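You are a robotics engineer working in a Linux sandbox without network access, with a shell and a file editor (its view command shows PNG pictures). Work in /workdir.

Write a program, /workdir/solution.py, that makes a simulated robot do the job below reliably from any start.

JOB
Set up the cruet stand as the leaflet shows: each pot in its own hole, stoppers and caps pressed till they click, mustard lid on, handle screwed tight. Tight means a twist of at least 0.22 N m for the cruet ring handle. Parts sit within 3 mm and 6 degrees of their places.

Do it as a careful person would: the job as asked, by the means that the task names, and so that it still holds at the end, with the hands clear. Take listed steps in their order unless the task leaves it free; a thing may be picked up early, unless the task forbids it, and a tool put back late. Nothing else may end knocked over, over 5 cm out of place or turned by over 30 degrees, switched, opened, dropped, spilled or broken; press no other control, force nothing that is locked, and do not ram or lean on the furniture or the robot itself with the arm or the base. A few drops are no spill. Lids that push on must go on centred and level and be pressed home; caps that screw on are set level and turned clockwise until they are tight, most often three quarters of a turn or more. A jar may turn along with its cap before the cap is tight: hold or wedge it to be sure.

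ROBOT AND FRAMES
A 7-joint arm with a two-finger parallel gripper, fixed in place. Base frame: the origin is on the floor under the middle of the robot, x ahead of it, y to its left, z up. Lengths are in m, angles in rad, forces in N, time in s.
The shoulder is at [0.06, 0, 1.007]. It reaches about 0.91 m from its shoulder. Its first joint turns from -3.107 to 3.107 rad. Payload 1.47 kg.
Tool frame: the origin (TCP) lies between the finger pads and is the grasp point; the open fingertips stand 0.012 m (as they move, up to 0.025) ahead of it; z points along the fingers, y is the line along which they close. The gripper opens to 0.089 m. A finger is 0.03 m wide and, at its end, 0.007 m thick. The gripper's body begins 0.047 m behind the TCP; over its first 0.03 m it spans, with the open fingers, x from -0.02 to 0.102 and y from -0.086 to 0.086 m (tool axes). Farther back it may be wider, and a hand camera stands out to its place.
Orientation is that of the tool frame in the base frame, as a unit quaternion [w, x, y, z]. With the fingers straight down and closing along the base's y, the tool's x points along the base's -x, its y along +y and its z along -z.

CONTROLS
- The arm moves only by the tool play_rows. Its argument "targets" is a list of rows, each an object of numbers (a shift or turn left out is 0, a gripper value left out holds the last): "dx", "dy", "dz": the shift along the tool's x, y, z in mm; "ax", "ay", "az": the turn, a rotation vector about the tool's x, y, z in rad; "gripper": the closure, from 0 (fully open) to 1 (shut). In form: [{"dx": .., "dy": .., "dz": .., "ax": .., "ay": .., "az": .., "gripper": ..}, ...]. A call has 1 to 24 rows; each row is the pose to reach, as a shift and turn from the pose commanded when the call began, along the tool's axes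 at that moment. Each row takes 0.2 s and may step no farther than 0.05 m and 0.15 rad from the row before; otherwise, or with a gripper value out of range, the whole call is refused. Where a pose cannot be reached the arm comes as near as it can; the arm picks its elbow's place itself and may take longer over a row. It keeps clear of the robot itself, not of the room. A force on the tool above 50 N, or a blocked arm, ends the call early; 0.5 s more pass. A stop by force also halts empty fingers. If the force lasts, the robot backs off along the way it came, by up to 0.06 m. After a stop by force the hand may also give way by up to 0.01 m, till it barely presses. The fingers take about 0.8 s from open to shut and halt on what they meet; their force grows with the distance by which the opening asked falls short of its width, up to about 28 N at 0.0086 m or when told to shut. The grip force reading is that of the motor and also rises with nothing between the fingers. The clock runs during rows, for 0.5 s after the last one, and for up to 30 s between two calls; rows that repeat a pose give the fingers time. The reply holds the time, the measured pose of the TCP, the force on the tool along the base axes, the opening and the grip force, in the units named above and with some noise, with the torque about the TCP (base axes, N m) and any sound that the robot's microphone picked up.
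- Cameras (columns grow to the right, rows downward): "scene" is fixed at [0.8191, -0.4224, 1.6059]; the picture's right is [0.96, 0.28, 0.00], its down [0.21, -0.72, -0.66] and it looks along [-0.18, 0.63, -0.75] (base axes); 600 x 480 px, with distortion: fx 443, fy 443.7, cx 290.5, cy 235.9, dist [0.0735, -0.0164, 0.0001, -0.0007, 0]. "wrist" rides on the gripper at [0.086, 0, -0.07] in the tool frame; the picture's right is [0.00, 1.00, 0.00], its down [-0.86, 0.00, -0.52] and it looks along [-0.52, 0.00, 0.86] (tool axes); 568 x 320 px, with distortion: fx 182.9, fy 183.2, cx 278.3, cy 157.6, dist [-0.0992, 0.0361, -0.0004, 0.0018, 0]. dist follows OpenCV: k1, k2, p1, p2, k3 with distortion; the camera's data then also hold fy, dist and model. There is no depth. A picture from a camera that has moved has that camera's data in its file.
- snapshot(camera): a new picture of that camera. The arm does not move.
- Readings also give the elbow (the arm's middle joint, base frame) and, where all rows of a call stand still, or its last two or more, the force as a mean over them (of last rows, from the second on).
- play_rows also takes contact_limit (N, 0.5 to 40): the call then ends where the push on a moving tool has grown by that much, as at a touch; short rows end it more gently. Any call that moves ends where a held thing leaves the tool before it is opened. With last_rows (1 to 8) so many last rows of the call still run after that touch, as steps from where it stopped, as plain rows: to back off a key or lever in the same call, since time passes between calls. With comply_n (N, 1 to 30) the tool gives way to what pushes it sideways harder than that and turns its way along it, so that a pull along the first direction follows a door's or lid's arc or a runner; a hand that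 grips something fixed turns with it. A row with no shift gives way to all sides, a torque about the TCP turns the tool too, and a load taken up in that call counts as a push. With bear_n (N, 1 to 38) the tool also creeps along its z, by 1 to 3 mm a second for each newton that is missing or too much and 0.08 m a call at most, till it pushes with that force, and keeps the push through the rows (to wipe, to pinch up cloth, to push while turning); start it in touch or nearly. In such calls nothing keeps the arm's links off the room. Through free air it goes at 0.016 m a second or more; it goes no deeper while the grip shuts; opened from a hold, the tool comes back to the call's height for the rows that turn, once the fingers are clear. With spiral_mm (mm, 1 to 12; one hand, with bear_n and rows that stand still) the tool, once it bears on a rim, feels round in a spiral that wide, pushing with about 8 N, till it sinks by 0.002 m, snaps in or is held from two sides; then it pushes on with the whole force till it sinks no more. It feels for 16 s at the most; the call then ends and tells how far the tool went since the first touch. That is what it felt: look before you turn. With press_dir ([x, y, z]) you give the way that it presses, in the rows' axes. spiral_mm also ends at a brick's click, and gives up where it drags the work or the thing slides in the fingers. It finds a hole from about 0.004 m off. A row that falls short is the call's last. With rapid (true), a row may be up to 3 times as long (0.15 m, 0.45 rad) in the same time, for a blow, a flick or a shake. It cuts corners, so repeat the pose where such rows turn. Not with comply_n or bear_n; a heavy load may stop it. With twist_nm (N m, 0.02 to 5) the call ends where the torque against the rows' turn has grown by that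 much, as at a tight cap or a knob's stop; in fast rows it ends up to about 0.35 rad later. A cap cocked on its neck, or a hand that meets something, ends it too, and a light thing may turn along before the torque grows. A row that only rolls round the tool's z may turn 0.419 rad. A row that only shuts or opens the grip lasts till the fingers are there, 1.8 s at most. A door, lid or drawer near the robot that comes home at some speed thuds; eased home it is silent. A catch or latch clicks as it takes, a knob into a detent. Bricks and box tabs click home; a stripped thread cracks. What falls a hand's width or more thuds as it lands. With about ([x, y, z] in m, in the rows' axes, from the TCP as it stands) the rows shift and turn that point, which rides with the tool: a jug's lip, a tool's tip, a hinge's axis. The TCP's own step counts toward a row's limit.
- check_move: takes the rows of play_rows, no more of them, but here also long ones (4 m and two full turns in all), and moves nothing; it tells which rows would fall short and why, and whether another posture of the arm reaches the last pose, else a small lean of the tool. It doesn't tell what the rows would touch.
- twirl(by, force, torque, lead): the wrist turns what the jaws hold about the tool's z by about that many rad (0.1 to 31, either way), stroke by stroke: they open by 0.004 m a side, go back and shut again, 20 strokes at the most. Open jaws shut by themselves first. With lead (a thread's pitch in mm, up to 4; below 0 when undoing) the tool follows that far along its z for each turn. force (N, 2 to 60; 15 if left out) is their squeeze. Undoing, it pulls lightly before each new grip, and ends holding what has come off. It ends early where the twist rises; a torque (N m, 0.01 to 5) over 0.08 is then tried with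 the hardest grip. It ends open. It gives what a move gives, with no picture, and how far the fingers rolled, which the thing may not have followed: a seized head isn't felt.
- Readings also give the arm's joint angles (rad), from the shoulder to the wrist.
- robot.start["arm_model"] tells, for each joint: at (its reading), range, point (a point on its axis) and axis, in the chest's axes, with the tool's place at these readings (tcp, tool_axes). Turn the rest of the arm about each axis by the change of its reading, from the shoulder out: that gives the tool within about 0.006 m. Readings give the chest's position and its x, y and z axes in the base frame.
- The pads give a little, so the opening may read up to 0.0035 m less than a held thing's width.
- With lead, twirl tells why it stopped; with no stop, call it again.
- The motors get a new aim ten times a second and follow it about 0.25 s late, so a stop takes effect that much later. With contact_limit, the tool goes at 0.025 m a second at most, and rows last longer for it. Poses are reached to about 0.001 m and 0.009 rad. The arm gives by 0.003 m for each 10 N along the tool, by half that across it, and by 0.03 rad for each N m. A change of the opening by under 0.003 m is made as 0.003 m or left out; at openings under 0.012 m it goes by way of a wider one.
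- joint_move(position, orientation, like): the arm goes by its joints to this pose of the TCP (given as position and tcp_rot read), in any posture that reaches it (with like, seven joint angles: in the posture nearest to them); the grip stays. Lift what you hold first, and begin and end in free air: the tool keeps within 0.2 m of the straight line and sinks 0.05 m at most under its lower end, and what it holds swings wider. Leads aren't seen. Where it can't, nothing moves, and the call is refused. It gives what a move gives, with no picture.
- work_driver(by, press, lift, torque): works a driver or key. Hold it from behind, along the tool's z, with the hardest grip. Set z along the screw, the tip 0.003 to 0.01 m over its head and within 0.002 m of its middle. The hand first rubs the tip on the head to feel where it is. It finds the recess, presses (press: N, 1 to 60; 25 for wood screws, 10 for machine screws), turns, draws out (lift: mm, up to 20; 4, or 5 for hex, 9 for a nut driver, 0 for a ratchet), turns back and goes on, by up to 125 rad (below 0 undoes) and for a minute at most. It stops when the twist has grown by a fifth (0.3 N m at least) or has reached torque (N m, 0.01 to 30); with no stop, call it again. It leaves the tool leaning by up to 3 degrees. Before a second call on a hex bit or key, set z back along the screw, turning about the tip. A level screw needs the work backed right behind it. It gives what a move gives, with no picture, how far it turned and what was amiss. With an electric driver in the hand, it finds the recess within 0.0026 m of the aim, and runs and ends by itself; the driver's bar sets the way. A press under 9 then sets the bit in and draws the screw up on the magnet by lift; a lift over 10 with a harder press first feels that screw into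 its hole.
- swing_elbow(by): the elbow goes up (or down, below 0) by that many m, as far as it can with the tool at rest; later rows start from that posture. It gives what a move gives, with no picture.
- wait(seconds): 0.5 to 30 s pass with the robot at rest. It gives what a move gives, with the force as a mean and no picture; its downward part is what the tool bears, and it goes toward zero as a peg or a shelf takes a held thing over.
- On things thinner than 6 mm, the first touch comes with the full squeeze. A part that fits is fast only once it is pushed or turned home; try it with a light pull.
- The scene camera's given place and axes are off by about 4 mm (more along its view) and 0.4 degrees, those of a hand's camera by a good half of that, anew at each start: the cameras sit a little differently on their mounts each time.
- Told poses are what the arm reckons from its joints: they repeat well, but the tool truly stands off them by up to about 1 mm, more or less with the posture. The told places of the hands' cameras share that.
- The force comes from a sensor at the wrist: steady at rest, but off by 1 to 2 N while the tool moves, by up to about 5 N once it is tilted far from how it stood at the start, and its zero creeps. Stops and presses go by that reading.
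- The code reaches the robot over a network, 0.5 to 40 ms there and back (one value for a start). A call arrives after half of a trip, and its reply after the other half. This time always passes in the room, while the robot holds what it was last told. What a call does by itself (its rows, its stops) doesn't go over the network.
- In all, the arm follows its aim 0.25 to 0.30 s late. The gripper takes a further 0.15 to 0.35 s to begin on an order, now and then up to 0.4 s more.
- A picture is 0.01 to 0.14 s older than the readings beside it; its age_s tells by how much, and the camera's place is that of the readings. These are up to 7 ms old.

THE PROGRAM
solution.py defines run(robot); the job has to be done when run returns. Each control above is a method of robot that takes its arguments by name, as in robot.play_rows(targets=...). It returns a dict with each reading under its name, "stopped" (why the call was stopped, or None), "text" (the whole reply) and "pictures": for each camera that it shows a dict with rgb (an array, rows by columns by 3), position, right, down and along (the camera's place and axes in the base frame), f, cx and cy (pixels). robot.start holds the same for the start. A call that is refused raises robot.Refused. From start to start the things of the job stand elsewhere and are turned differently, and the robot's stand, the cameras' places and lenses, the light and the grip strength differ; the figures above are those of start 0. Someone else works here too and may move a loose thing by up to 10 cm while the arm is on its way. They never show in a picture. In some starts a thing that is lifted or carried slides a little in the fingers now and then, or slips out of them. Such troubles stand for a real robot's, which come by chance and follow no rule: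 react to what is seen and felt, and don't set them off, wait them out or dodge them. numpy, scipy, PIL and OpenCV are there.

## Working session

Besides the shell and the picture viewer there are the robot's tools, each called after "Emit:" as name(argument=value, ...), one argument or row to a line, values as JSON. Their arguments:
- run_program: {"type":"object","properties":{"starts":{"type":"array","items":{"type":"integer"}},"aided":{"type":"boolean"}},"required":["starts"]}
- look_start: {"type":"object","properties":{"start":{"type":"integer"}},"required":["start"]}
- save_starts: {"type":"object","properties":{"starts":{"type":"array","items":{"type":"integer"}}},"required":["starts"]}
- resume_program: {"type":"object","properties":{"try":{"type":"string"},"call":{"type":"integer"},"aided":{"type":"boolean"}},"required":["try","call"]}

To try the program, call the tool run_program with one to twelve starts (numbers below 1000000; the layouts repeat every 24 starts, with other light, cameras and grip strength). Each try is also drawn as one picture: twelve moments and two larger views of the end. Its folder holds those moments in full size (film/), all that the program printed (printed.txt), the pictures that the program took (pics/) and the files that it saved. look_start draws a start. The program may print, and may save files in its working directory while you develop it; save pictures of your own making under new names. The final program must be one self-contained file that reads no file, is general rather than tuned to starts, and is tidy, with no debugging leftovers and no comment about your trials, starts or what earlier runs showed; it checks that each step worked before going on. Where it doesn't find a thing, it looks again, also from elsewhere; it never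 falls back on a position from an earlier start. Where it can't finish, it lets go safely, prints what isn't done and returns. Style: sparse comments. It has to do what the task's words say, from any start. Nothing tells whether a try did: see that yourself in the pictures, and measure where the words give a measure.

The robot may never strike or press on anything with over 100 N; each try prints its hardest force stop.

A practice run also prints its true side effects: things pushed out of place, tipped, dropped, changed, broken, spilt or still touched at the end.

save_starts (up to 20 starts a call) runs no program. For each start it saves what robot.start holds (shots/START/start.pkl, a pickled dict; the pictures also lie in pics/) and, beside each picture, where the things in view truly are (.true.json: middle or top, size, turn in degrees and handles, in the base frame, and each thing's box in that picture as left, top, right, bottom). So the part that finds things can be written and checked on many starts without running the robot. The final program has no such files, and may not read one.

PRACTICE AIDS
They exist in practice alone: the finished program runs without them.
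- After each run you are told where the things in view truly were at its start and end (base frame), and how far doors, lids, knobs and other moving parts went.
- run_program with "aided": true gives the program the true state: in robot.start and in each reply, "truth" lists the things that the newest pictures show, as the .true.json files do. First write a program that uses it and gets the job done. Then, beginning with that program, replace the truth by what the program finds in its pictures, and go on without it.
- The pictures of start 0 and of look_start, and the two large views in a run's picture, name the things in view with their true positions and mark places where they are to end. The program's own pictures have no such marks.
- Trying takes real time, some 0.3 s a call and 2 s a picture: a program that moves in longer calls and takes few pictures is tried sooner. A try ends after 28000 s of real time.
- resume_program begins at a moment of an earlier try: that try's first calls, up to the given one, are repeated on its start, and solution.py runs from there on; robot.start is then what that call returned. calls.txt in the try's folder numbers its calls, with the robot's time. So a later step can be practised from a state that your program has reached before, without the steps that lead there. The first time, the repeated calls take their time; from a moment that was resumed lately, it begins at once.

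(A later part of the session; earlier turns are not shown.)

```bash
cd /workdir/dev; cat p5_fit.py
```

```text
from p4_view import *  # DEV


# ---------------------------------------------------------------- finding things in pictures

PIXEL = 1 / 183
FREE = np.array([0.03, 0.03, 0.03, 1.0, 1.0, 1.0])  # how far a pose may stray: x, y, z and the three turns
FLAT = np.array([0.03, 0.03, 1e-5, 1e-4, 1e-4, 1.0])
LEVEL = np.array([0.03, 0.03, 5e-4, 1e-4, 1e-4, 1.0])
STILL = np.array([3e-4, 3e-4, 1e-5, 1e-4, 1e-4, 0.002])
SNUG = np.array([0.001, 0.001, 3e-4, 1e-4, 1e-4, 1.0])
FLIP = frame(rot([np.pi, 0, 0]))


def nearest(thing, origins, rays, limit=np.inf, rounds=3):
    """How far along each ray it passes closest to the thing, and how close."""
    half, rows = KINDS[thing.kind].bound, np.arange(len(rays))
    t, limit = ((thing.middle - origins) * rays).sum(-1), np.reshape(limit, (-1, 1))
    for count in [int(9 + half / 0.004) if half < 0.15 else 25] + [7] * rounds:
        ts = np.clip(t[:, None] + np.linspace(-half, half, count), 0.02, limit)
        d = thing.distance(origins[..., None, :] + rays[:, None] * ts[..., None])
        k = d.argmin(1)
        t, half = ts[rows, k], 2 * half / (count - 1)
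    return t, d[rows, k]


def on_marks(thing, origins, rays):
    """The same for the edges of the thing's marks, with the way out of the mark."""
    x, y, z, radius, facing = np.array(KINDS[thing.kind].marks).T
    towards = (rays @ thing.axis)[:, None]
    centres = apply(thing.T, np.c_[x, y, z] * MM) - origins[..., None, :]
    t = (centres @ thing.axis) / np.where(np.abs(towards) < 1e-3, 1e-3, towards)
    off = rays[:, None] * t[..., None] - centres
    d = np.where((towards * facing < -0.12) & (t > 0), norm(off) - radius * MM, 1.0)
    rows, k = np.arange(len(rays)), d.argmin(1)
    out = unit(off[rows, k])
    out = out - thing.axis * (out * rays).sum(-1, keepdims=True) / np.where(np.abs(towards) < 0.1, 1, towards)
    return np.maximum(t[rows, k], 0.02), d[rows, k] / norm(out), unit(out)


def passes(thing, origin, rays, margin):
    to = thing.middle - origin
    return (rays @ to > 0) & (norm(np.cross(rays, to)) < KINDS[thing.kind].bound + margin) | (norm(to) < KINDS[thing.kind].bound)


def hidden(origin, rays, t, others):
    covered = np.zeros(len(rays), bool)
    for other in others:
        near = passes(other, origin, rays, 0.003) & ~covered
        if other.kind not in BOARDS and near.any():
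            along, d = nearest(other, origin, rays[near], t[near] - 4 * MM, 1)
            covered[near] = d < 0.5 * MM + along * PIXEL
    return covered


class Edges:
    """The rays along a thing's outline and marks in some views, and the pose that it is expected near."""

    def __init__(self, thing, views, others, leeway=FREE, axes=np.eye(3), most=150):
        self.thing, self.views, self.leeway, self.axes, self.anchor = thing, views, leeway, axes, thing.T
        found = [np.zeros((0, 6))]
        for (i, view), mark in itertools.product(enumerate(views), range(1 + bool(KINDS[thing.kind].marks))):
            own, sharpness = view.outline('mark' if mark else thing.label)
            origin, rays = view.T[:3, 3], own @ view.T[:3, :3].T
            keep = np.flatnonzero(passes(thing, origin, rays, 0.008))
            keep = keep[np.linspace(0, len(keep) - 1, min(len(keep), most)).astype(int)]
            if len(keep):
                t = (on_marks if mark else nearest)(thing, origin, rays[keep])[0]
                keep = keep[~hidden(origin, rays[keep], t, others + view.carried)]
                weight = np.minimum(sharpness[keep] / 0.5, 1) ** 2 * min(1, 30 / (len(keep) + 1))
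                found.append(np.c_[own[keep], weight, np.tile([i, mark], (len(keep), 1))])
        found = np.vstack(found)
        self.own, self.weight, self.index, self.mark = found[:, :3], found[:, 3], found[:, 4].astype(int), found[:, 5] > 0

    def equations(self, scale):
        """Weighted misses in pixels, and how they change with the thing's pose and with the camera's mount."""
        cameras = np.array([view.T for view in self.views])[self.index]
        R, origins = cameras[:, :3, :3], cameras[:, :3, 3]
        rays = (R @ self.own[..., None])[..., 0]
        thing, mark = self.thing, self.mark
        t, d, out = np.zeros(len(rays)), np.zeros(len(rays)), np.zeros_like(rays)
        t[~mark], d[~mark] = nearest(thing, origins[~mark], rays[~mark])
        out[~mark] = slope(thing.distance, (origins + rays * t[:, None])[~mark])
        if mark.any():
            t[mark], d[mark], out[mark] = on_marks(thing, origins[mark], rays[mark])
        out -= rays * (out * rays).sum(-1, keepdims=True)
        self.miss = d / (t * PIXEL)
        root = np.sqrt(self.weight) * (norm(out) > 0.25) / (1 + (self.miss / scale) ** 2) / 0.4
        out, arm = unit(out) * (root / (t * PIXEL))[:, None], rays * t[:, None]
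        by_pose = -np.hstack([out @ self.axes, np.cross(origins + arm - thing.middle, out) @ self.axes])
        by_mount = np.hstack([(v[:, None] @ R)[:, 0] for v in (out, np.cross(arm, out))])
        return self.miss * root, by_pose, by_mount

    def strayed(self):
        anchor = Thing(self.thing.kind, self.anchor)
        return np.r_[(self.thing.middle - anchor.middle) @ self.axes, rotvec((self.thing.T @ inv(anchor.T))[:3, :3]) @ self.axes]

    def shift(self, step):
        middle, axis, turn = self.thing.middle, self.thing.axis, self.axes @ step[3:]
        R = rot(turn - axis * (axis @ turn) * (self.thing.kind in TURNED))
        self.thing.T = frame(R, middle + self.axes @ step[:3] - R @ middle) @ self.thing.T


def fit(edges, scales=(6, 4, 3, 2, 1.5, 1.2, 1.2), mount=None, slack=(0.004,) * 3 + (0.006,) * 3):
    """Moves the things, and the camera's mount if given, till their outlines match."""
    prior = np.concatenate([e.leeway for e in edges] + [[1e-7] * 6 if mount is None else slack]) ** -2.0
    for scale in scales:
        off = np.zeros(6) if mount is None else np.r_[mount[:3, 3], rotvec(mount[:3, :3])]
        H, g = np.diag(prior), prior * np.concatenate([e.strayed() for e in edges] + [off])
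        for i, e in enumerate(edges):
            miss, by_pose, by_mount = e.equations(scale)
            J, own = np.hstack([by_pose, by_mount]), np.r_[6 * i:6 * i + 6, -6:0]
            H[np.ix_(own, own)] += J.T @ J
            g[own] += J.T @ miss
        damping = np.tile([0.004] * 3 + [0.12] * 3, len(edges) + 1) ** -2.0
        step = -np.linalg.solve(H + np.diag(damping), g).reshape(-1, 6)
        for e, own in zip(edges, step):
            e.shift(own * (1.3 if scale > 1.5 else 1))
        if mount is not None:
            mount[:] = mount @ frame(rot(step[-1, 3:]), step[-1, :3])


class Patch:
    """Pixels round a thing in some views, to tell how well a pose explains them."""

    def __init__(self, thing, views, others, across=30):
        self.parts, bound = [], KINDS[thing.kind].bound
        shell = thing.middle + bound * unit(np.array(list(itertools.product((-1, 0, 1), repeat=3)), float))
        for view in views:
            uv = np.clip(view.project(shell)[0], 0, np.array(view.size[::-1]) - 1)
            low, high = uv.min(0), uv.max(0)
            step = max(1, np.sqrt(np.prod(high - low)) / across)
            uv = np.round(np.mgrid[low[0]:high[0]:step, low[1]:high[1]:step].reshape(2, -1).T)
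            (share, free), marks = view.share(thing.label, uv), view.share('mark', uv)[0]
            origin, rays = view.T[:3, 3], view.rays(uv) @ view.T[:3, :3].T
            free &= passes(thing, origin, rays, 0)
            if free.any():
                t = nearest(thing, origin, rays[free], rounds=1)[0]
                free[free] = (share[free] > 0.5) | ~hidden(origin, rays[free], t, others + view.carried)
            self.parts.append((origin, rays[free], share[free], (marks * share)[free]))

    def overlaps(self, thing):
        """For each view the area that model and picture share, and the area that either covers."""
        sums = np.zeros((len(self.parts), 2))
        for total, (origin, rays, share, marks) in zip(sums, self.parts):
            if len(rays):
                layers = [(nearest(thing, origin, rays, rounds=2), share, 1)]
                if KINDS[thing.kind].marks:
                    layers.append((on_marks(thing, origin, rays), marks, 1.5))
                for (t, d, *_), seen, weight in layers:
                    model = np.clip(0.5 - d / (t * PIXEL), 0, 1)
                    total += weight * np.array([np.minimum(model, seen).sum(), np.maximum(model, seen).sum()])
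        return sums

    def agreement(self, thing):
        shared, either = self.overlaps(thing).sum(0)
        return shared / (either + 3)


class Votes:
    """A grid over the table that tells where the views agree on a class."""
    CELL = 0.01

    def __init__(self, views, centre, half, height):
        self.corner = np.r_[centre[:2] - half, TABLE + self.CELL / 2]
        counts = np.round(np.array([2 * half, 2 * half, height]) / self.CELL).astype(int)
        cells = self.corner + self.CELL * np.moveaxis(np.indices(counts), 0, -1)
        self.views, self.pixels = views, []
        for view in views:
            uv, inside = view.project(cells)
            u, v = np.moveaxis(np.round(uv * inside[..., None]).astype(np.int32), -1, 0)
            self.pixels.append((v * view.size[1] + u, inside & view.open[v, u] & (off_axis(cells) > BODY)))

    def of(self, label):
        total, count, best = 0, 0, 0
        for view, (pixel, free) in zip(self.views, self.pixels):
            share = view.maps[label].ravel()[pixel] * free / np.float32(255)
            total, count, best = total + share, count + free, np.maximum(best, share)
        return (total - best) / np.maximum(count - 1, 1).astype(np.float32) * (count > 1)

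    def spots(self, kind, most, lift=0.0):
        """Likely poses: big things level and that far above the table, parts upright at any height."""
        size, votes = KINDS[kind], self.of(Thing(kind, None).label)
        if size.bound < 0.1:
            score, yaws = ndimage.gaussian_filter(votes, size.bound / 2.2 / self.CELL, mode='constant'), None
        else:
            skin = Thing(kind, frame(p=UP * lift)).skin(260)
            padded, (nx, ny, nz) = np.pad(np.moveaxis(votes, 2, 0), ((0, 0), (25, 25), (25, 25))), votes.shape
            yaws = np.arange(0, 360, 7.5) * DEG
            cells = np.round(apply(turn_z(yaws), skin) / self.CELL + [25, 25, -0.45]).astype(int)
            score = np.dstack([sum(padded[min(k, nz - 1), i:i + nx, j:j + ny] for i, j, k in c) for c in cells]) / len(skin)
        found = []
        while len(found) < most and score.max() > 0.04:
            i, j, k = np.unravel_index(score.argmax(), score.shape)
            p = self.corner + self.CELL * np.array([i, j, k])
            if yaws is None:
                found.append(frame(p=p - UP * size.height / 2))
            else:
                found.append(frame(rot(UP * yaws[k]), [p[0], p[1], TABLE + lift]))
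            r = int(np.ceil(size.radius * (1.3 if yaws is None else 0.9) / self.CELL))
            score[max(i - r, 0):i + r + 1, max(j - r, 0):j + r + 1] = 0
        return found


def about_middle(kind, T, turns):
    centre = frame(p=UP * KINDS[kind].height / 2)
    return T @ centre @ turns @ inv(centre)


def guesses(kind, T):
    """Poses about the same middle from which to start fitting."""
    if KINDS[kind].bound > 0.1:
        return T @ turn_z(np.arange(0, 360, 30 if kind == 'leaflet' else 90) * DEG)
    lying = turn_z(np.arange(8) * 45 * DEG) @ frame(rot([90 * DEG, 0, 0]))
    ends = turn_z(np.arange(3) * 60 * DEG) if kind == 'handle' else np.array([np.eye(4), FLIP])
    upright = frame(p=Thing(kind, T).middle - UP * KINDS[kind].height / 2)
    return np.concatenate([[T], about_middle(kind, upright, np.concatenate([ends, lying]))])


def leeway_of(kind):
    if kind == 'gallery':
        return np.array([0.03, 0.03, 0.01, 0.15, 0.15, 1.0])
    return FLAT if KINDS[kind].bound > 0.1 else FREE


def refine(thing, views, others, leeway=None, scales=(3, 2, 1.5, 1.2, 1.2), **options):
    fit([Edges(thing, views, others, leeway_of(thing.kind) if leeway is None else leeway, **options)], scales)
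    return thing


def slide_to_cover(thing, views, others):
    """Fits a sheet by the area that it covers; its outline alone would draw it toward the camera."""
    def slid(by):
        return Thing(thing.kind, thing.T @ frame(rot(UP * by[2]), [by[0], by[1], 0]))

    patch, simplex = Patch(thing, views, others), np.vstack([np.zeros(3), np.diag([0.03, 0.03, 0.15])])
    best = optimize.minimize(lambda by: -patch.agreement(slid(by)), simplex[0], method='Nelder-Mead',
                             options={'initial_simplex': simplex, 'maxfev': 70})
    thing.T = slid(best.x).T


def standing(thing, way, height):
    """The thing stood on one end, with that end at the height."""
    R = swing(thing.axis, way * UP) @ thing.T[:3, :3]
    return Thing(thing.kind, frame(R, [*thing.middle[:2], height + KINDS[thing.kind].height * (way < 0)]))


def unlikely(thing, others, views):
    """A penalty for reaching into the table or a board, or for hanging in the air."""
    slack = min(0.02 * min(norm(view.T[:3, 3] - thing.middle) for view in views), 0.008)
    points = thing.skin(120)
    ground = np.c_[points[:, :2], np.full(len(points), TABLE + 0.004)]
    for board in others:
        if board.kind in BOARDS:
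            ground[board.distance(ground) < -0.0035, 2] = TABLE + 0.012
    sunk, afloat = (ground - points)[:, 2].max() - 0.004, clearance(as_balls(points), others)
    return np.clip((max(sunk, afloat * (thing.kind != 'gallery')) / slack - 1) * 0.12, 0, 0.3)


def identify(kind, T, views, others, seat=None):
    """The pose near T that best explains the views, how well it does, and its lead over quite different poses."""
    tries = [Thing(kind, guess) for guess in guesses(kind, T)]
    patch = Patch(tries[0], views, others)
    edges = Edges(tries[0], views, others, leeway_of(kind), most=40)
    for thing in tries:
        edges.thing, edges.anchor = thing, thing.T
        fit([edges], (10, 6, 4, 3, 2, 2))
    tries = [refine(thing, views, others, most=80) for thing in sorted(tries, key=patch.agreement)[-3:]]
    best, small = max(tries, key=patch.agreement), KINDS[kind].bound < 0.1
    if small:
        tries.append(refine(Thing(kind, about_middle(kind, best.T, FLIP)), views, others, most=80))
        floor = floor_under(best.middle, others)
        tries += [refine(standing(best, way, floor), views, others, LEVEL, most=80) for way in (1, -1)]
        if seat is not None and norm(seat - best.middle) < 0.08:
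            tries.append(refine(Thing(kind, frame(standing(best, 1, 0).T[:3, :3], seat)), views, others, SNUG, most=80))
    patch = Patch(best, views, others, 45)
    scores = np.array([patch.agreement(thing) - unlikely(thing, others, views) for thing in tries])
    scores[4:] += 0.02
    scores[6:] += 0.15 * (1 - scores.max())
    best = tries[scores.argmax()]
    turn = np.array([angle_between(*(t.axis if small else t.T[:3, 0] for t in (thing, best))) for thing in tries])
    rivals = scores[(turn > 50 * DEG) & ((turn < 130 * DEG) | (kind != 'sleeve'))]
    return best, scores.max(), scores.max() - rivals.max(initial=0)


def presence(view, thing, others):
    """How much of the thing the view should show, and how much of that it does show."""
    points, origin = thing.skin(60), view.T[:3, 3]
    share, free = view.share(thing.label, *view.project(points))
    if free.any():
        sight = points[free] - origin
        free[free] = ~hidden(origin, unit(sight), norm(sight), others + view.carried)
    return free.mean(), share[free].sum() / max(free.sum(), 1)
```

```bash
cd /workdir; grep -n "=========" runs/028_start307/log.txt; grep -n "=========" runs/028_start308/log.txt
```

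```text
114:========= the sleeve on the foot
173:========= the gallery on the foot
232:========= the mustard on the gallery
284:========= the pepper on the gallery
335:========= the salt on the gallery
383:========= the lid on the mustard
445:========= the cap on the pepper
541:========= the cap on the salt
598:========= the vinegar on the gallery
683:========= the oil on the gallery
733:========= the stopper on the vinegar
796:========= the stopper on the oil
81:========= the sleeve on the foot
138:========= the gallery on the foot
192:========= the mustard on the gallery
246:========= the pepper on the gallery
302:========= the salt on the gallery
353:========= the lid on the mustard
412:========= the cap on the pepper
471:========= the cap on the salt
530:========= the vinegar on the gallery
582:========= the oil on the gallery
638:========= the stopper on the vinegar
```

```bash
cd /workdir; sed -n 733,930p runs/028_start307/log.txt | cut -c1-190
```

```text
========= the stopper on the vinegar
    . 459 632.2 joint_move {} [0.5804, 0.3735, 0.9434] [0.3, -0.3, -0.1] 0.068
    . 460 634.4 joint_move {} [0.3038, 0.5503, 0.8186] [1.0, 0.1, -0.2] 0.068
    . 461 picture #108
    . 462 639.3 joint_move {} [0.3099, 0.5154, 0.8181] [0.9, 0.0, -0.2] 0.068
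    . 463 picture #109
  examine stopper 0.87 lead 0.29 [0.83 0.85] ERR [-0.3  0.2  0.5] tilt 0/0
  off seat [-348.475  243.175 -116.535] tilt 0
  plan stopper direct 2.6 best 2.6 
  grasp lean 0 tilt 0 hold [ 6.     0.    39.779] opening 44 away [-0. -0.  1.] j7 1.9
    . 464 642.7 play_rows {'n': 1, 'to': [0.509]} [0.31, 0.5153, 0.8182] [1.0, 0.0, -0.1] 0.0439
    . 465 646.1 joint_move {} [0.305, 0.5378, 0.8483] [1.1, 0.0, -0.4] 0.0439
    . 466 picture #110
  confirm 0.83 0.83 shift 0.3
  confirmed ERR [-0.4  0.2  0.6] tilt 0/0
    . 467 647.0 play_rows {'n': 1, 'to': [0.5, -0.0, 23.9, -0.001, -0.002, 0.001]} [0.3059, 0.5374, 0.8244] [1.0, 0.2, -0.1] 0.0439
    . 468 649.0 play_rows {'contact_limit': 5, 'n': 7, 'to': [-0.6, 0.3, 34.0, 0.0, -0.004, 0.001]} [0.3052, 0.5375, 0.7901] [0.9, 0.1, -0.1] 0.0439
    . 469 649.8 play_rows {'contact_limit': 5, 'n': 1, 'to': [0.2, -0.1, 1.7, 0.002, 0.006, 0.001]} [0.3055, 0.5375, 0.7881] [0.9, -0.3, -0.1] 0.0439
    . 470 650.5 play_rows {'contact_limit': 5, 'n': 1, 'to': [-0.1, 0.1, -0.3, -0.003, -0.003, -0.005]} [0.305, 0.5375, 0.7891] [0.8, -0.1, -0.7] 0.0439
    . 471 651.3 play_rows {'contact_limit': 5, 'n': 1, 'to': [0.3, -0.3, 0.7, 0.002, 0.006, 0.001]} [0.3058, 0.5374, 0.7878] [1.0, -0.1, -0.4] 0.0439
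    . 472 652.9 play_rows {'n': 1, 'to': [1.0]} [0.3058, 0.5374, 0.7877] [1.0, -0.1, -0.4] 0.0228
  hold [ 5.607  0.    39.13 ] lean 0.1
    . 473 654.4 play_rows {'n': 5, 'to': [0.1, -0.1, -50.0, 0.0, 0.0, 0.0]} [0.3058, 0.5375, 0.8381] [0.9, 0.1, -0.3] 0.0228
  in hand firm 0.65 [0.6 0.1 0.1] -0.3 slid 0.64 [0.1 0.  0.2] -0.1 prior ERR [-0.3  1.1  1.2] tilt 0/0
    . 474 picture #111
  insert lean -0 tilt 0 hold [ 6.296  0.058 39.255] opening 44 away [-0.  0.  1.] j7 -0.0
    . 475 655.6 joint_move {} [0.3051, 0.5377, 0.8689] [1.0, 0.1, -0.2] 0.0228
    . 476 658.5 joint_move {} [0.6523, 0.2877, 0.9856] [0.9, 0.0, -0.5] 0.0228
    . 477 659.4 joint_move {} [0.6526, 0.2876, 0.9557] [1.1, 0.1, -0.5] 0.0228
  in hand firm 0.74 [-0.4 -0.   0.4] 0.4 slid 0.74 [-0.6 -0.   0.7] 0.3 prior ERR [-0.9 -0.3  0.3] tilt 0/0
    . 478 picture #112
  stand gallery 0.92 0.92 shift 0.4 ERR [-1.1  0.4  0. ] tilt 0/0 yaw -0.2
  host moved [-0.166 -0.443 -0.145] ERR [-0.3  0.5 -0.1] tilt 0/0
    . 479 661.4 play_rows {'contact_limit': 6, 'n': 2, 'to': [-0.4, 0.6, 32.2, -0.001, 0.005, -0.003]} [0.6525, 0.2869, 0.9234] [1.0, -0.1, -0.1] 0.0228
    . 480 662.2 play_rows {'contact_limit': 6, 'n': 1, 'to': [-0.0, -0.0, -0.1, -0.0, 0.003, 0.005]} [0.6521, 0.2867, 0.923] [1.0, -0.2, -0.4] 0.0228
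    . 481 663.0 play_rows {'contact_limit': 6, 'n': 1, 'to': [0.4, -0.0, -0.5, 0.005, -0.002, -0.005]} [0.6527, 0.2871, 0.9237] [1.2, -0.1, -0.2] 0.0228
  in hand firm 0.77 [ 0.3 -0.  -0. ] 0.0 slid 0.77 [-0.2 -0.   0.5] -0.1 prior ERR [-0.9  0.2  0.5] tilt 0/0
    . 482 picture #113
  stand gallery 0.92 0.92 shift 0.4 ERR [-0.9  0.2  0. ] tilt 0/0 yaw -0.1
    . 483 663.9 play_rows {'contact_limit': 6, 'n': 1, 'to': [-0.5, 0.3, 5.3, -0.007, 0.0, 0.005]} [0.6527, 0.2857, 0.919] [1.2, 0.1, -0.3] 0.0228
    . 484 664.7 play_rows {'contact_limit': 6, 'n': 1, 'to': [0.1, -1.0, 0.6, 0.003, -0.001, -0.005]} [0.6515, 0.2869, 0.9171] [0.8, -0.1, -0.2] 0.0228
    . 485 665.5 play_rows {'contact_limit': 6, 'n': 1, 'to': [0.6, 0.6, -1.3, -0.003, 0.007, 0.005]} [0.6527, 0.2869, 0.919] [1.0, -0.1, -0.3] 0.0228
  hold [ 6.06   0.002 39.559] lean 0.2
    . 486 667.2 play_rows {'contact_limit': 5, 'comply_n': 2.5, 'n': 6, 'to': [-0.1, -0.1, 16.6, -0.0, 0.0, -0.0]} [0.6533, 0.287, 0.9061] [-0.1, -0.9, 3.8] 0.0228
  lowered 5 0 left [0.955 0.343 1.672] [-1.1 -0.8  4.1]
    . 487 668.4 play_rows {'n': 3, 'to': [-1.5, 0.0, 5.0, 0.0, 0.0, -0.0]} [0.6532, 0.2869, 0.906] [0.1, -1.2, 8.7] 0.0228
    . 488 669.6 play_rows {'n': 3, 'to': [-1.5, 0.1, 5.0, 0.0, -0.0, -0.0]} [0.653, 0.2868, 0.9059] [0.5, -0.7, 13.8] 0.0228
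    . 489 670.8 play_rows {'n': 3, 'to': [-1.5, 0.0, 5.0, -0.0, 0.0, -0.0]} [0.6529, 0.2867, 0.9057] [0.8, -0.6, 19.5] 0.0228
    . 490 671.9 play_rows {'n': 3, 'to': [-1.5, 0.0, 5.0, 0.0, 0.0, -0.0]} [0.6526, 0.2866, 0.9042] [0.6, -0.3, 23.2] 0.0228
    . 491 672.9 play_rows {'n': 2, 'to': [-1.1, -0.0, 3.6, 0.0, 0.0, -0.0]} [0.6526, 0.2863, 0.9012] [1.0, -0.4, 23.8] 0.0231 heard: snap
    . 492 674.1 play_rows {'n': 3, 'to': [3.4, 0.1, -11.4, 0.0, -0.0, 0.0]} [0.6529, 0.2865, 0.9013] [2.8, 0.1, 11.4] 0.0231
    . 493 675.0 play_rows {'n': 2, 'to': [1.7, 0.1, -5.3, 0.0, 0.0, -0.0]} [0.653, 0.2865, 0.9013] [2.3, -0.4, 5.8] 0.0231
    . 494 675.8 play_rows {'n': 1, 'to': [0.8, 0.1, -2.5, -0.0, -0.0, -0.0]} [0.6531, 0.2866, 0.9014] [2.3, 0.3, 2.7] 0.0231
    . 495 676.6 play_rows {'n': 1, 'to': [0.5, 0.0, -1.0, 0.0, 0.0, -0.0]} [0.6531, 0.2867, 0.9014] [2.3, -0.3, 2.7] 0.0231
    . 496 678.0 play_rows {'n': 1, 'to': [0.507]} [0.6522, 0.287, 0.8993] [1.0, -0.1, -0.5] 0.0439
    . 497 679.5 play_rows {'n': 5, 'to': [0.4, -0.2, -60.0, -0.0, 0.0, -0.0]} [0.6519, 0.2866, 0.9599] [0.8, -0.1, -0.2] 0.0439
    . 498 682.0 joint_move {} [0.6675, 0.2679, 0.9569] [0.9, 0.1, 0.0] 0.0439
    . 499 picture #114
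    . 500 685.8 joint_move {} [0.6424, 0.3062, 0.957] [0.6, 0.0, -0.1] 0.0439
    . 501 picture #115
  examine stopper 0.83 lead 0.24 [0.85 0.69] ERR [0.1 1.  0.8] tilt 0/0
  stand gallery 0.92 0.92 shift 0.4 ERR [-0.8  0.5  0. ] tilt 0/0 yaw -0.2
  off seat [0.051 0.261 0.861] tilt 0
========= the stopper on the oil
    . 502 688.8 joint_move {} [0.2357, 0.5837, 0.8353] [0.9, 0.0, -0.4] 0.0439
    . 503 picture #116
    . 504 693.1 joint_move {} [0.2801, 0.5754, 0.8351] [1.1, 0.0, -0.6] 0.0439
    . 505 picture #117
  examine stopper 0.79 lead 0.19 [0.75 0.77] ERR [ 0.2 -0.3  0.4] tilt 0/0
  off seat [-322.42   208.981 -124.615] tilt 0
  plan stopper direct 2.4 best 2.4 
  grasp lean 0 tilt 0 hold [-6.    -0.    39.779] opening 44 away [-0.  0.  1.] j7 -2.9
    . 506 695.1 play_rows {'n': 1, 'to': [0.509]} [0.2802, 0.5754, 0.8352] [1.1, -0.1, -0.6] 0.0439
    . 507 697.7 joint_move {} [0.2546, 0.5799, 0.8397] [0.9, 0.2, -0.3] 0.0439
    . 508 picture #118
  confirm 0.72 0.73 shift 0.5
  confirmed ERR [ 0.1 -0.2  0.4] tilt 0/0
    . 509 698.7 play_rows {'n': 1, 'to': [-0.1, -0.1, 23.5, -0.002, -0.005, 0.001]} [0.2548, 0.5797, 0.8165] [0.8, -0.1, -0.4] 0.0439
    . 510 700.6 play_rows {'contact_limit': 5, 'n': 7, 'to': [0.1, 0.1, 34.3, 0.003, 0.004, -0.002]} [0.2552, 0.58, 0.7819] [0.9, -0.1, -0.4] 0.0439
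    . 511 701.4 play_rows {'contact_limit': 5, 'n': 1, 'to': [0.4, 0.3, 1.7, 0.003, 0.004, -0.002]} [0.2543, 0.58, 0.7805] [0.9, -0.3, -0.4] 0.0439
    . 512 702.2 play_rows {'contact_limit': 5, 'n': 1, 'to': [-0.1, -0.4, 0.3, -0.002, -0.005, 0.01]} [0.2547, 0.5798, 0.7804] [0.7, 0.0, -0.5] 0.0439
    . 513 704.1 play_rows {'n': 1, 'to': [1.0]} [0.2547, 0.5797, 0.7804] [1.0, 0.2, -0.6] 0.0228
  hold [-5.971  0.    39.987] lean -0.2
    . 514 705.7 play_rows {'n': 5, 'to': [-0.2, 0.1, -50.0, 0.0, -0.0, 0.0]} [0.2547, 0.5798, 0.8309] [1.2, 0.1, -0.6] 0.0228
  in hand firm 0.67 [0.3 0.1 0.4] -0.1 slid 0.67 [-0.   0.1  0.7] -0.0 prior ERR [-0.   0.1  0.1] tilt 0/0
    . 515 picture #119
  insert lean -0 tilt 0 hold [-5.684  0.096 40.35 ] opening 44 away [-0.  0.  1.] j7 2.7
    . 516 709.7 joint_move {} [0.4355, 0.5055, 0.8926] [1.0, 0.1, -0.3] 0.0228
    . 517 713.6 joint_move {} [0.5778, 0.3703, 0.9559] [0.7, 0.0, -0.4] 0.0228
  in hand firm 0.66 [-0.1 -0.  -0.1] 0.4 slid 0.67 [-0.3 -0.   0.2] 0.2 prior ERR [-0.2 -0.2  0.7] tilt 0/0
    . 518 picture #120
  stand gallery 0.95 0.95 shift 0.2 ERR [-0.6  0.5  0. ] tilt 0/0 yaw -0.1
  host moved [-0.028  0.569  0.244] ERR [-0.2  0.3  0.3] tilt 0/0
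    . 519 715.5 play_rows {'contact_limit': 6, 'n': 2, 'to': [-0.7, 0.4, 31.4, -0.0, 0.006, 0.002]} [0.5781, 0.3716, 0.9245] [0.7, -0.3, -0.1] 0.0228
    . 520 716.3 play_rows {'contact_limit': 6, 'n': 1, 'to': [0.4, -0.0, -0.0, -0.002, 0.0, 0.002]} [0.5779, 0.3717, 0.9247] [0.8, -0.2, -0.4] 0.0228
    . 521 717.1 play_rows {'contact_limit': 6, 'n': 1, 'to': [0.4, -0.2, 0.2, -0.002, -0.002, 0.002]} [0.5773, 0.3707, 0.9249] [1.0, -0.2, -0.4] 0.0228
  in hand firm 0.75 [ 0. -0.  0.] 0.1 slid 0.76 [-0.2  0.   0.3] -0.2 prior ERR [ 0.2  0.2 -0.2] tilt 1/0
    . 522 picture #121
  stand gallery 0.95 0.95 shift 0.1 ERR [-0.6  0.6  0. ] tilt 0/0 yaw -0.1
    . 523 718.0 play_rows {'contact_limit': 6, 'n': 1, 'to': [-0.8, -0.2, 5.3, 0.01, 0.007, -0.007]} [0.5783, 0.3711, 0.9195] [0.7, 0.2, -0.5] 0.0228
    . 524 718.8 play_rows {'contact_limit': 6, 'n': 1, 'to': [0.0, 0.5, -0.1, -0.002, 0.0, 0.002]} [0.5782, 0.3712, 0.9196] [0.8, 0.2, -0.5] 0.0228
    . 525 719.6 play_rows {'contact_limit': 6, 'n': 1, 'to': [0.0, 0.3, 0.0, -0.002, 0.003, 0.002]} [0.5774, 0.3714, 0.9199] [0.8, 0.1, -0.3] 0.0228
  hold [-5.906  0.048 40.29 ] lean 0.2
    . 526 721.3 play_rows {'contact_limit': 5, 'comply_n': 2.5, 'n': 6, 'to': [-0.2, 0.1, 16.3, 0.0, 0.0, -0.0]} [0.5784, 0.3721, 0.9069] [0.5, -0.8, 4.3] 0.0228
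  lowered 5 0 left [0.522 0.767 1.307] [-0.3 -0.9  4.6]
    . 527 722.5 play_rows {'n': 3, 'to': [1.3, 0.5, 5.0, -0.0, 0.0, 0.0]} [0.578, 0.3717, 0.9067] [0.6, -1.3, 9.8] 0.0228
    . 528 723.7 play_rows {'n': 3, 'to': [1.3, 0.5, 5.0, 0.0, 0.0, 0.0]} [0.5779, 0.3715, 0.9066] [0.4, -1.6, 14.9] 0.0228
    . 529 724.9 play_rows {'n': 3, 'to': [1.4, 0.5, 5.0, -0.0, 0.0, -0.0]} [0.5777, 0.3709, 0.9053] [0.5, -2.0, 19.6] 0.0228 heard: snap
    . 530 725.8 play_rows {'n': 2, 'to': [-2.0, -1.2, -9.4, 0.0, -0.0, -0.0]} [0.5779, 0.3709, 0.9054] [1.1, -0.9, 9.5] 0.0228
    . 531 726.6 play_rows {'n': 1, 'to': [-0.9, -0.6, -4.4, -0.0, 0.0, 0.0]} [0.578, 0.3709, 0.9054] [1.4, -0.4, 3.9] 0.0228
    . 532 727.4 play_rows {'n': 1, 'to': [-0.3, -0.3, -1.6, -0.0, 0.0, 0.0]} [0.5781, 0.3712, 0.9055] [1.5, -0.5, 2.5] 0.0228
    . 533 728.8 play_rows {'n': 1, 'to': [0.507]} [0.5777, 0.3707, 0.9036] [0.7, 0.1, -0.3] 0.0436
    . 534 730.3 play_rows {'n': 5, 'to': [0.5, 0.1, -60.0, -0.0, -0.0, 0.0]} [0.5775, 0.371, 0.9636] [1.2, 0.0, -0.6] 0.0436
    . 535 732.0 joint_move {} [0.5817, 0.3999, 0.9597] [0.9, -0.5, -0.3] 0.0436
    . 536 picture #122
    . 537 736.3 joint_move {} [0.5801, 0.3526, 0.96] [1.1, 0.3, -0.1] 0.0436
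    . 538 picture #123
  examine stopper 0.71 lead 0.17 [0.82 0.48] ERR [-0.4 -0.5  0.4] tilt 0/0
    . 539 739.2 joint_move {} [0.6041, 0.3752, 0.96] [0.8, -0.2, -0.4] 0.0436
    . 540 picture #124
  examine stopper 0.86 lead 0.19 [0.87 0.84] ERR [-0.2 -0.1  0.8] tilt 12/0
  stand gallery 0.92 0.92 shift 0.6 ERR [-0.4  0.2  0. ] tilt 0/0 yaw -0.2
  off seat [0.963 2.495 0.83 ] tilt 12
  press lean 0 tilt 0 hold [-0.     0.    58.359] opening 20 away [ 0. -0.  1.] j7 2.5
    . 541 741.2 play_rows {'n': 1, 'to': [1.0]} [0.6043, 0.3753, 0.96] [0.9, -0.1, -0.3] 0.0
    . 542 744.7 joint_move {} [0.598, 0.372, 0.9553] [1.2, 0.1, -0.3] 0.0
    . 543 748.1 joint_move {} [0.5808, 0.3758, 0.954] [1.2, -0.2, -0.1] 0.0
    . 544 picture #125
  confirm 0.85 0.86 shift 0.7
  confirmed ERR [-0.6 -2.1  4.1] tilt 11/0
    . 545 749.1 play_rows {'n': 1, 'to': [-0.2, 0.0, 29.8, 0.001, -0.004, -0.003]} [0.5807, 0.3759, 0.924] [0.9, -0.1, -0.4] 0.0
    . 546 749.9 play_rows {'n': 1, 'to': [-0.0, -0.1, -0.2, 0.002, 0.007, -0.0]} [0.5808, 0.3761, 0.9244] [0.5, 0.0, -0.3] 0.0
    . 547 750.7 play_rows {'n': 1, 'to': [0.2, -0.0, 0.2, 0.001, -0.002, 0.007]} [0.5811, 0.3759, 0.9243] [0.6, 0.1, 0.0] 0.0
    . 548 752.8 play_rows {'contact_limit': 4, 'n': 7, 'to': [-0.0, 0.1, 12.0, -0.0, -0.0, -0.0]} [0.5813, 0.3761, 0.9179] [0.9, -0.1, 0.5] 0.0 stopped in row 7: the force on the tool change
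    . 549 753.9 play_rows {'n': 3, 'to': [1.0, 0.8, 5.0, 0.0, -0.0, -0.0]} [0.5806, 0.3758, 0.9177] [1.6, 0.2, 5.9] 0.0
    . 550 755.1 play_rows {'n': 3, 'to': [0.9, 0.7, 5.0, 0.0, -0.0, -0.0]} [0.5807, 0.3756, 0.9176] [1.0, -0.1, 12.0] 0.0
    . 551 756.3 play_rows {'n': 3, 'to': [1.0, 0.8, 5.0, 0.0, 0.0, 0.0]} [0.5805, 0.3754, 0.9176] [1.3, 0.1, 17.0] 0.0
    . 552 757.4 play_rows {'n': 3, 'to': [1.0, 0.8, 5.0, 0.0, 0.0, 0.0]} [0.5806, 0.3753, 0.9176] [0.1, 0.0, 22.5] 0.0
    . 553 758.6 play_rows {'n': 3, 'to': [1.1, 1.0, 5.0, 0.0, 0.0, 0.0]} [0.5803, 0.3754, 0.9175] [-0.1, -0.2, 28.1] 0.0
    . 554 759.8 play_rows {'n': 3, 'to': [1.1, 1.0, 4.9, -0.0, -0.0, -0.0]} [0.5802, 0.3753, 0.9175] [0.0, -0.3, 33.6] 0.0
    . 555 761.0 play_rows {'n': 3, 'to': [1.2, 1.0, 4.9, 0.0, 0.0, -0.0]} [0.5801, 0.3752, 0.9174] [0.2, -0.3, 38.2] 0.0
    . 556 762.4 play_rows {'n': 2, 'to': [0.9, 0.8, 3.7, -0.0, -0.0, -0.0]} [0.5809, 0.3763, 0.9182] [0.4, -0.1, 2.6] 0.0 stops so far: 1 stopped in row 2: the arm was blocked; the commanded
    . 557 763.4 play_rows {'n': 2, 'to': [-1.2, -1.7, -39.9, 0.0, -0.0, -0.0]} [0.5812, 0.3752, 0.957] [0.8, -0.1, -0.5] 0.0 stops so far: 1
    . 558 764.7 joint_move {} [0.5893, 0.3964, 0.9643] [0.9, 0.0, -0.2] 0.0 stops so far: 1
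    . 559 picture #126
    . 560 769.0 joint_move {} [0.5167, 0.3743, 0.9569] [0.7, 0.1, 0.0] 0.0 stops so far: 1
    . 561 770.0 joint_move {} [0.5166, 0.3751, 0.9274] [0.9, 0.0, 0.0] 0.0 stops so far: 1
    . 562 picture #127
  examine stopper 0.70 lead 0.15 [0.77 0.46] ERR [ 0.2  0.6 -0.2] tilt 0/0
    . 563 772.0 joint_move {} [0.5817, 0.3135, 0.9526] [0.6, 0.0, 0.0] 0.0 stops so far: 1
    . 564 772.9 joint_move {} [0.5817, 0.3131, 0.9227] [1.2, 0.4, 0.0] 0.0 stops so far: 1
    . 565 picture #128
  examine stopper 0.85 lead 0.23 [0.79 0.8 ] ERR [-0.1 -0.1  0.2] tilt 0/0
  stand gallery 0.94 0.94 shift 0.5 ERR [-0.9  0.3  0. ] tilt 0/0 yaw -0.2
  off seat [ 0.325 -0.092 -0.077] tilt 0
  press lean 0 tilt 0 hold [-0.     0.    58.359] opening 20 away [0. 0. 1.] j7 -2.0
    . 566 774.1 play_rows {'n': 1, 'to': [1.0]} [0.5813, 0.313, 0.923] [0.9, 0.3, -0.1] 0.0 stops so far: 1
    . 567 777.3 joint_move {} [0.5812, 0.3759, 0.9833] [0.7, 0.2, -0.2] 0.0 stops so far: 1
    . 568 778.2 joint_move {} [0.5806, 0.376, 0.9536] [0.6, -0.1, -0.4] 0.0 stops so far: 1
    . 569 picture #129
  confirm 0.64 0.69 shift 2.3
  confirmed ERR [-1.9 -0.1  0.4] tilt 0/0
    . 570 779.2 play_rows {'n': 2, 'to': [-0.4, 0.1, 30.0, 0.001, -0.002, -0.001]} [0.5819, 0.376, 0.9236] [0.6, 0.2, -0.1] 0.0 stops so far: 1
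    . 571 780.0 play_rows {'n': 1, 'to': [0.8, -0.5, 0.0, 0.001, -0.002, -0.001]} [0.5803, 0.3753, 0.9232] [0.6, 0.4, -0.2] 0.0 stops so far: 1
    . 572 780.8 play_rows {'n': 1, 'to': [-0.2, 0.9, -0.4, -0.001, -0.002, -0.001]} [0.5808, 0.3763, 0.9244] [0.9, 0.2, -0.5] 0.0 stops so far: 1
    . 573 782.7 play_rows {'contact_limit': 4, 'n': 7, 'to': [0.1, 0.1, 12.0, -0.0, 0.0, 0.0]} [0.5812, 0.3768, 0.9177] [0.4, -0.3, 0.2] 0.0 stops so far: 1 stopped in row 7: the force on th
    . 574 783.9 play_rows {'n': 3, 'to': [0.6, -1.2, 5.0, -0.0, 0.0, 0.0]} [0.5807, 0.3764, 0.9176] [1.1, 0.2, 5.5] 0.0 stops so far: 1
    . 575 785.1 play_rows {'n': 3, 'to': [0.5, -1.1, 5.0, -0.0, 0.0, -0.0]} [0.5806, 0.3764, 0.9176] [1.0, -0.1, 11.2] 0.0 stops so far: 1
    . 576 786.2 play_rows {'n': 3, 'to': [0.5, -1.2, 5.0, -0.0, -0.0, 0.0]} [0.5807, 0.3764, 0.9175] [-0.1, -0.5, 17.3] 0.0 stops so far: 1
    . 577 787.4 play_rows {'n': 3, 'to': [0.6, -1.4, 5.0, 0.0, -0.0, -0.0]} [0.5805, 0.3763, 0.9174] [0.2, -0.4, 22.7] 0.0 stops so far: 1
    . 578 788.6 play_rows {'n': 3, 'to': [0.6, -1.4, 5.0, -0.0, -0.0, 0.0]} [0.5804, 0.3763, 0.9174] [0.2, -0.6, 27.9] 0.0 stops so far: 1
    . 579 789.8 play_rows {'n': 3, 'to': [0.6, -1.4, 5.0, 0.0, 0.0, -0.0]} [0.5802, 0.3762, 0.9174] [0.2, -0.5, 33.1] 0.0 stops so far: 1
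    . 580 790.9 play_rows {'n': 3, 'to': [0.6, -1.4, 4.9, -0.0, -0.0, -0.0]} [0.5801, 0.3762, 0.9173] [-0.2, -0.7, 38.7] 0.0 stops so far: 1
    . 581 792.4 play_rows {'n': 2, 'to': [0.5, -1.1, 3.3, -0.0, -0.0, -0.0]} [0.5809, 0.3768, 0.918] [-0.3, -0.6, 2.3] 0.0 stops so far: 2 stopped in row 2: the arm was blocked; the commande
    . 582 793.4 play_rows {'n': 2, 'to': [-1.1, 1.6, -40.0, -0.0, 0.0, -0.0]} [0.5805, 0.3764, 0.9572] [1.0, 0.3, -0.2] 0.0 stops so far: 2
    . 583 794.6 joint_move {} [0.6006, 0.3666, 0.9602] [0.7, 0.0, -0.4] 0.0 stops so far: 2
    . 584 picture #130
    . 585 798.8 joint_move {} [0.5569, 0.385, 0.961] [0.6, 0.0, -0.2] 0.0 stops so far: 2
    . 586 picture #131
  examine stopper 0.84 lead 0.23 [0.75 0.83] ERR [-0.2  0.6  0.5] tilt 0/0
  stand gallery 0.93 0.93 shift 0.4 ERR [-0.5  0.5  0. ] tilt 0/0 yaw -0.2
  off seat [-0.162  0.359  0.176] tilt 0
  press lean 0 tilt 0 hold [-0.     0.    58.359] opening 20 away [ 0. -0.  1.] j7 2.2
    . 587 800.1 play_rows {'n': 1, 'to': [1.0]} [0.5567, 0.3852, 0.9606] [0.6, 0.0, -0.2] 0.0 stops so far: 2
    . 588 802.3 joint_move {} [0.5806, 0.3768, 0.9538] [0.9, -0.2, -0.2] 0.0 stops so far: 2
    . 589 picture #132
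  confirm 0.83 0.84 shift 0.9
  confirmed ERR [-0.2  0.   0.9] tilt 0/0
    . 590 804.0 play_rows {'n': 1, 'to': [0.3, -0.2, 30.0, 0.0, 0.003, -0.001]} [0.5811, 0.3767, 0.9243] [0.8, 0.1, -0.1] 0.0 stops so far: 2
    . 591 805.6 play_rows {'n': 1, 'to': [0.1, 0.3, 0.5, -0.0, -0.006, -0.001]} [0.5808, 0.3767, 0.9231] [0.8, 0.2, -0.3] 0.0 stops so far: 2
    . 592 806.4 play_rows {'n': 1, 'to': [0.1, -0.0, -0.7, -0.001, 0.004, -0.001]} [0.5807, 0.376, 0.9242] [0.9, 0.4, -0.5] 0.0 stops so far: 2
    . 593 808.1 play_rows {'contact_limit': 4, 'n': 6, 'to': [-0.0, 0.0, 12.0, -0.0, 0.0, 0.0]} [0.5809, 0.3766, 0.9178] [0.6, -0.3, 0.2] 0.0 stops so far: 2 stopped in row 6: the force on t
    . 594 809.3 play_rows {'n': 3, 'to': [0.9, 1.0, 5.0, 0.0, 0.0, 0.0]} [0.5804, 0.3762, 0.9177] [1.0, 0.5, 5.4] 0.0 stops so far: 2
    . 595 810.4 play_rows {'n': 3, 'to': [0.7, 1.0, 5.0, 0.0, 0.0, 0.0]} [0.5805, 0.3762, 0.9176] [-0.1, 0.3, 11.5] 0.0 stops so far: 2
    . 596 811.6 play_rows {'n': 3, 'to': [0.8, 1.2, 5.0, -0.0, 0.0, 0.0]} [0.5804, 0.3761, 0.9176] [-0.1, 0.2, 17.4] 0.0 stops so far: 2
    . 597 812.8 play_rows {'n': 3, 'to': [0.8, 1.2, 5.0, 0.0, 0.0, -0.0]} [0.5802, 0.376, 0.9175] [0.1, 0.4, 22.4] 0.0 stops so far: 2
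    . 598 814.0 play_rows {'n': 3, 'to': [0.8, 1.2, 5.0, -0.0, 0.0, 0.0]} [0.5802, 0.3759, 0.9175] [-0.1, 0.0, 27.8] 0.0 stops so far: 2
    . 599 815.1 play_rows {'n': 3, 'to': [0.9, 1.3, 5.0, 0.0, -0.0, 0.0]} [0.58, 0.3758, 0.9175] [-0.1, 0.0, 33.1] 0.0 stops so far: 2
```

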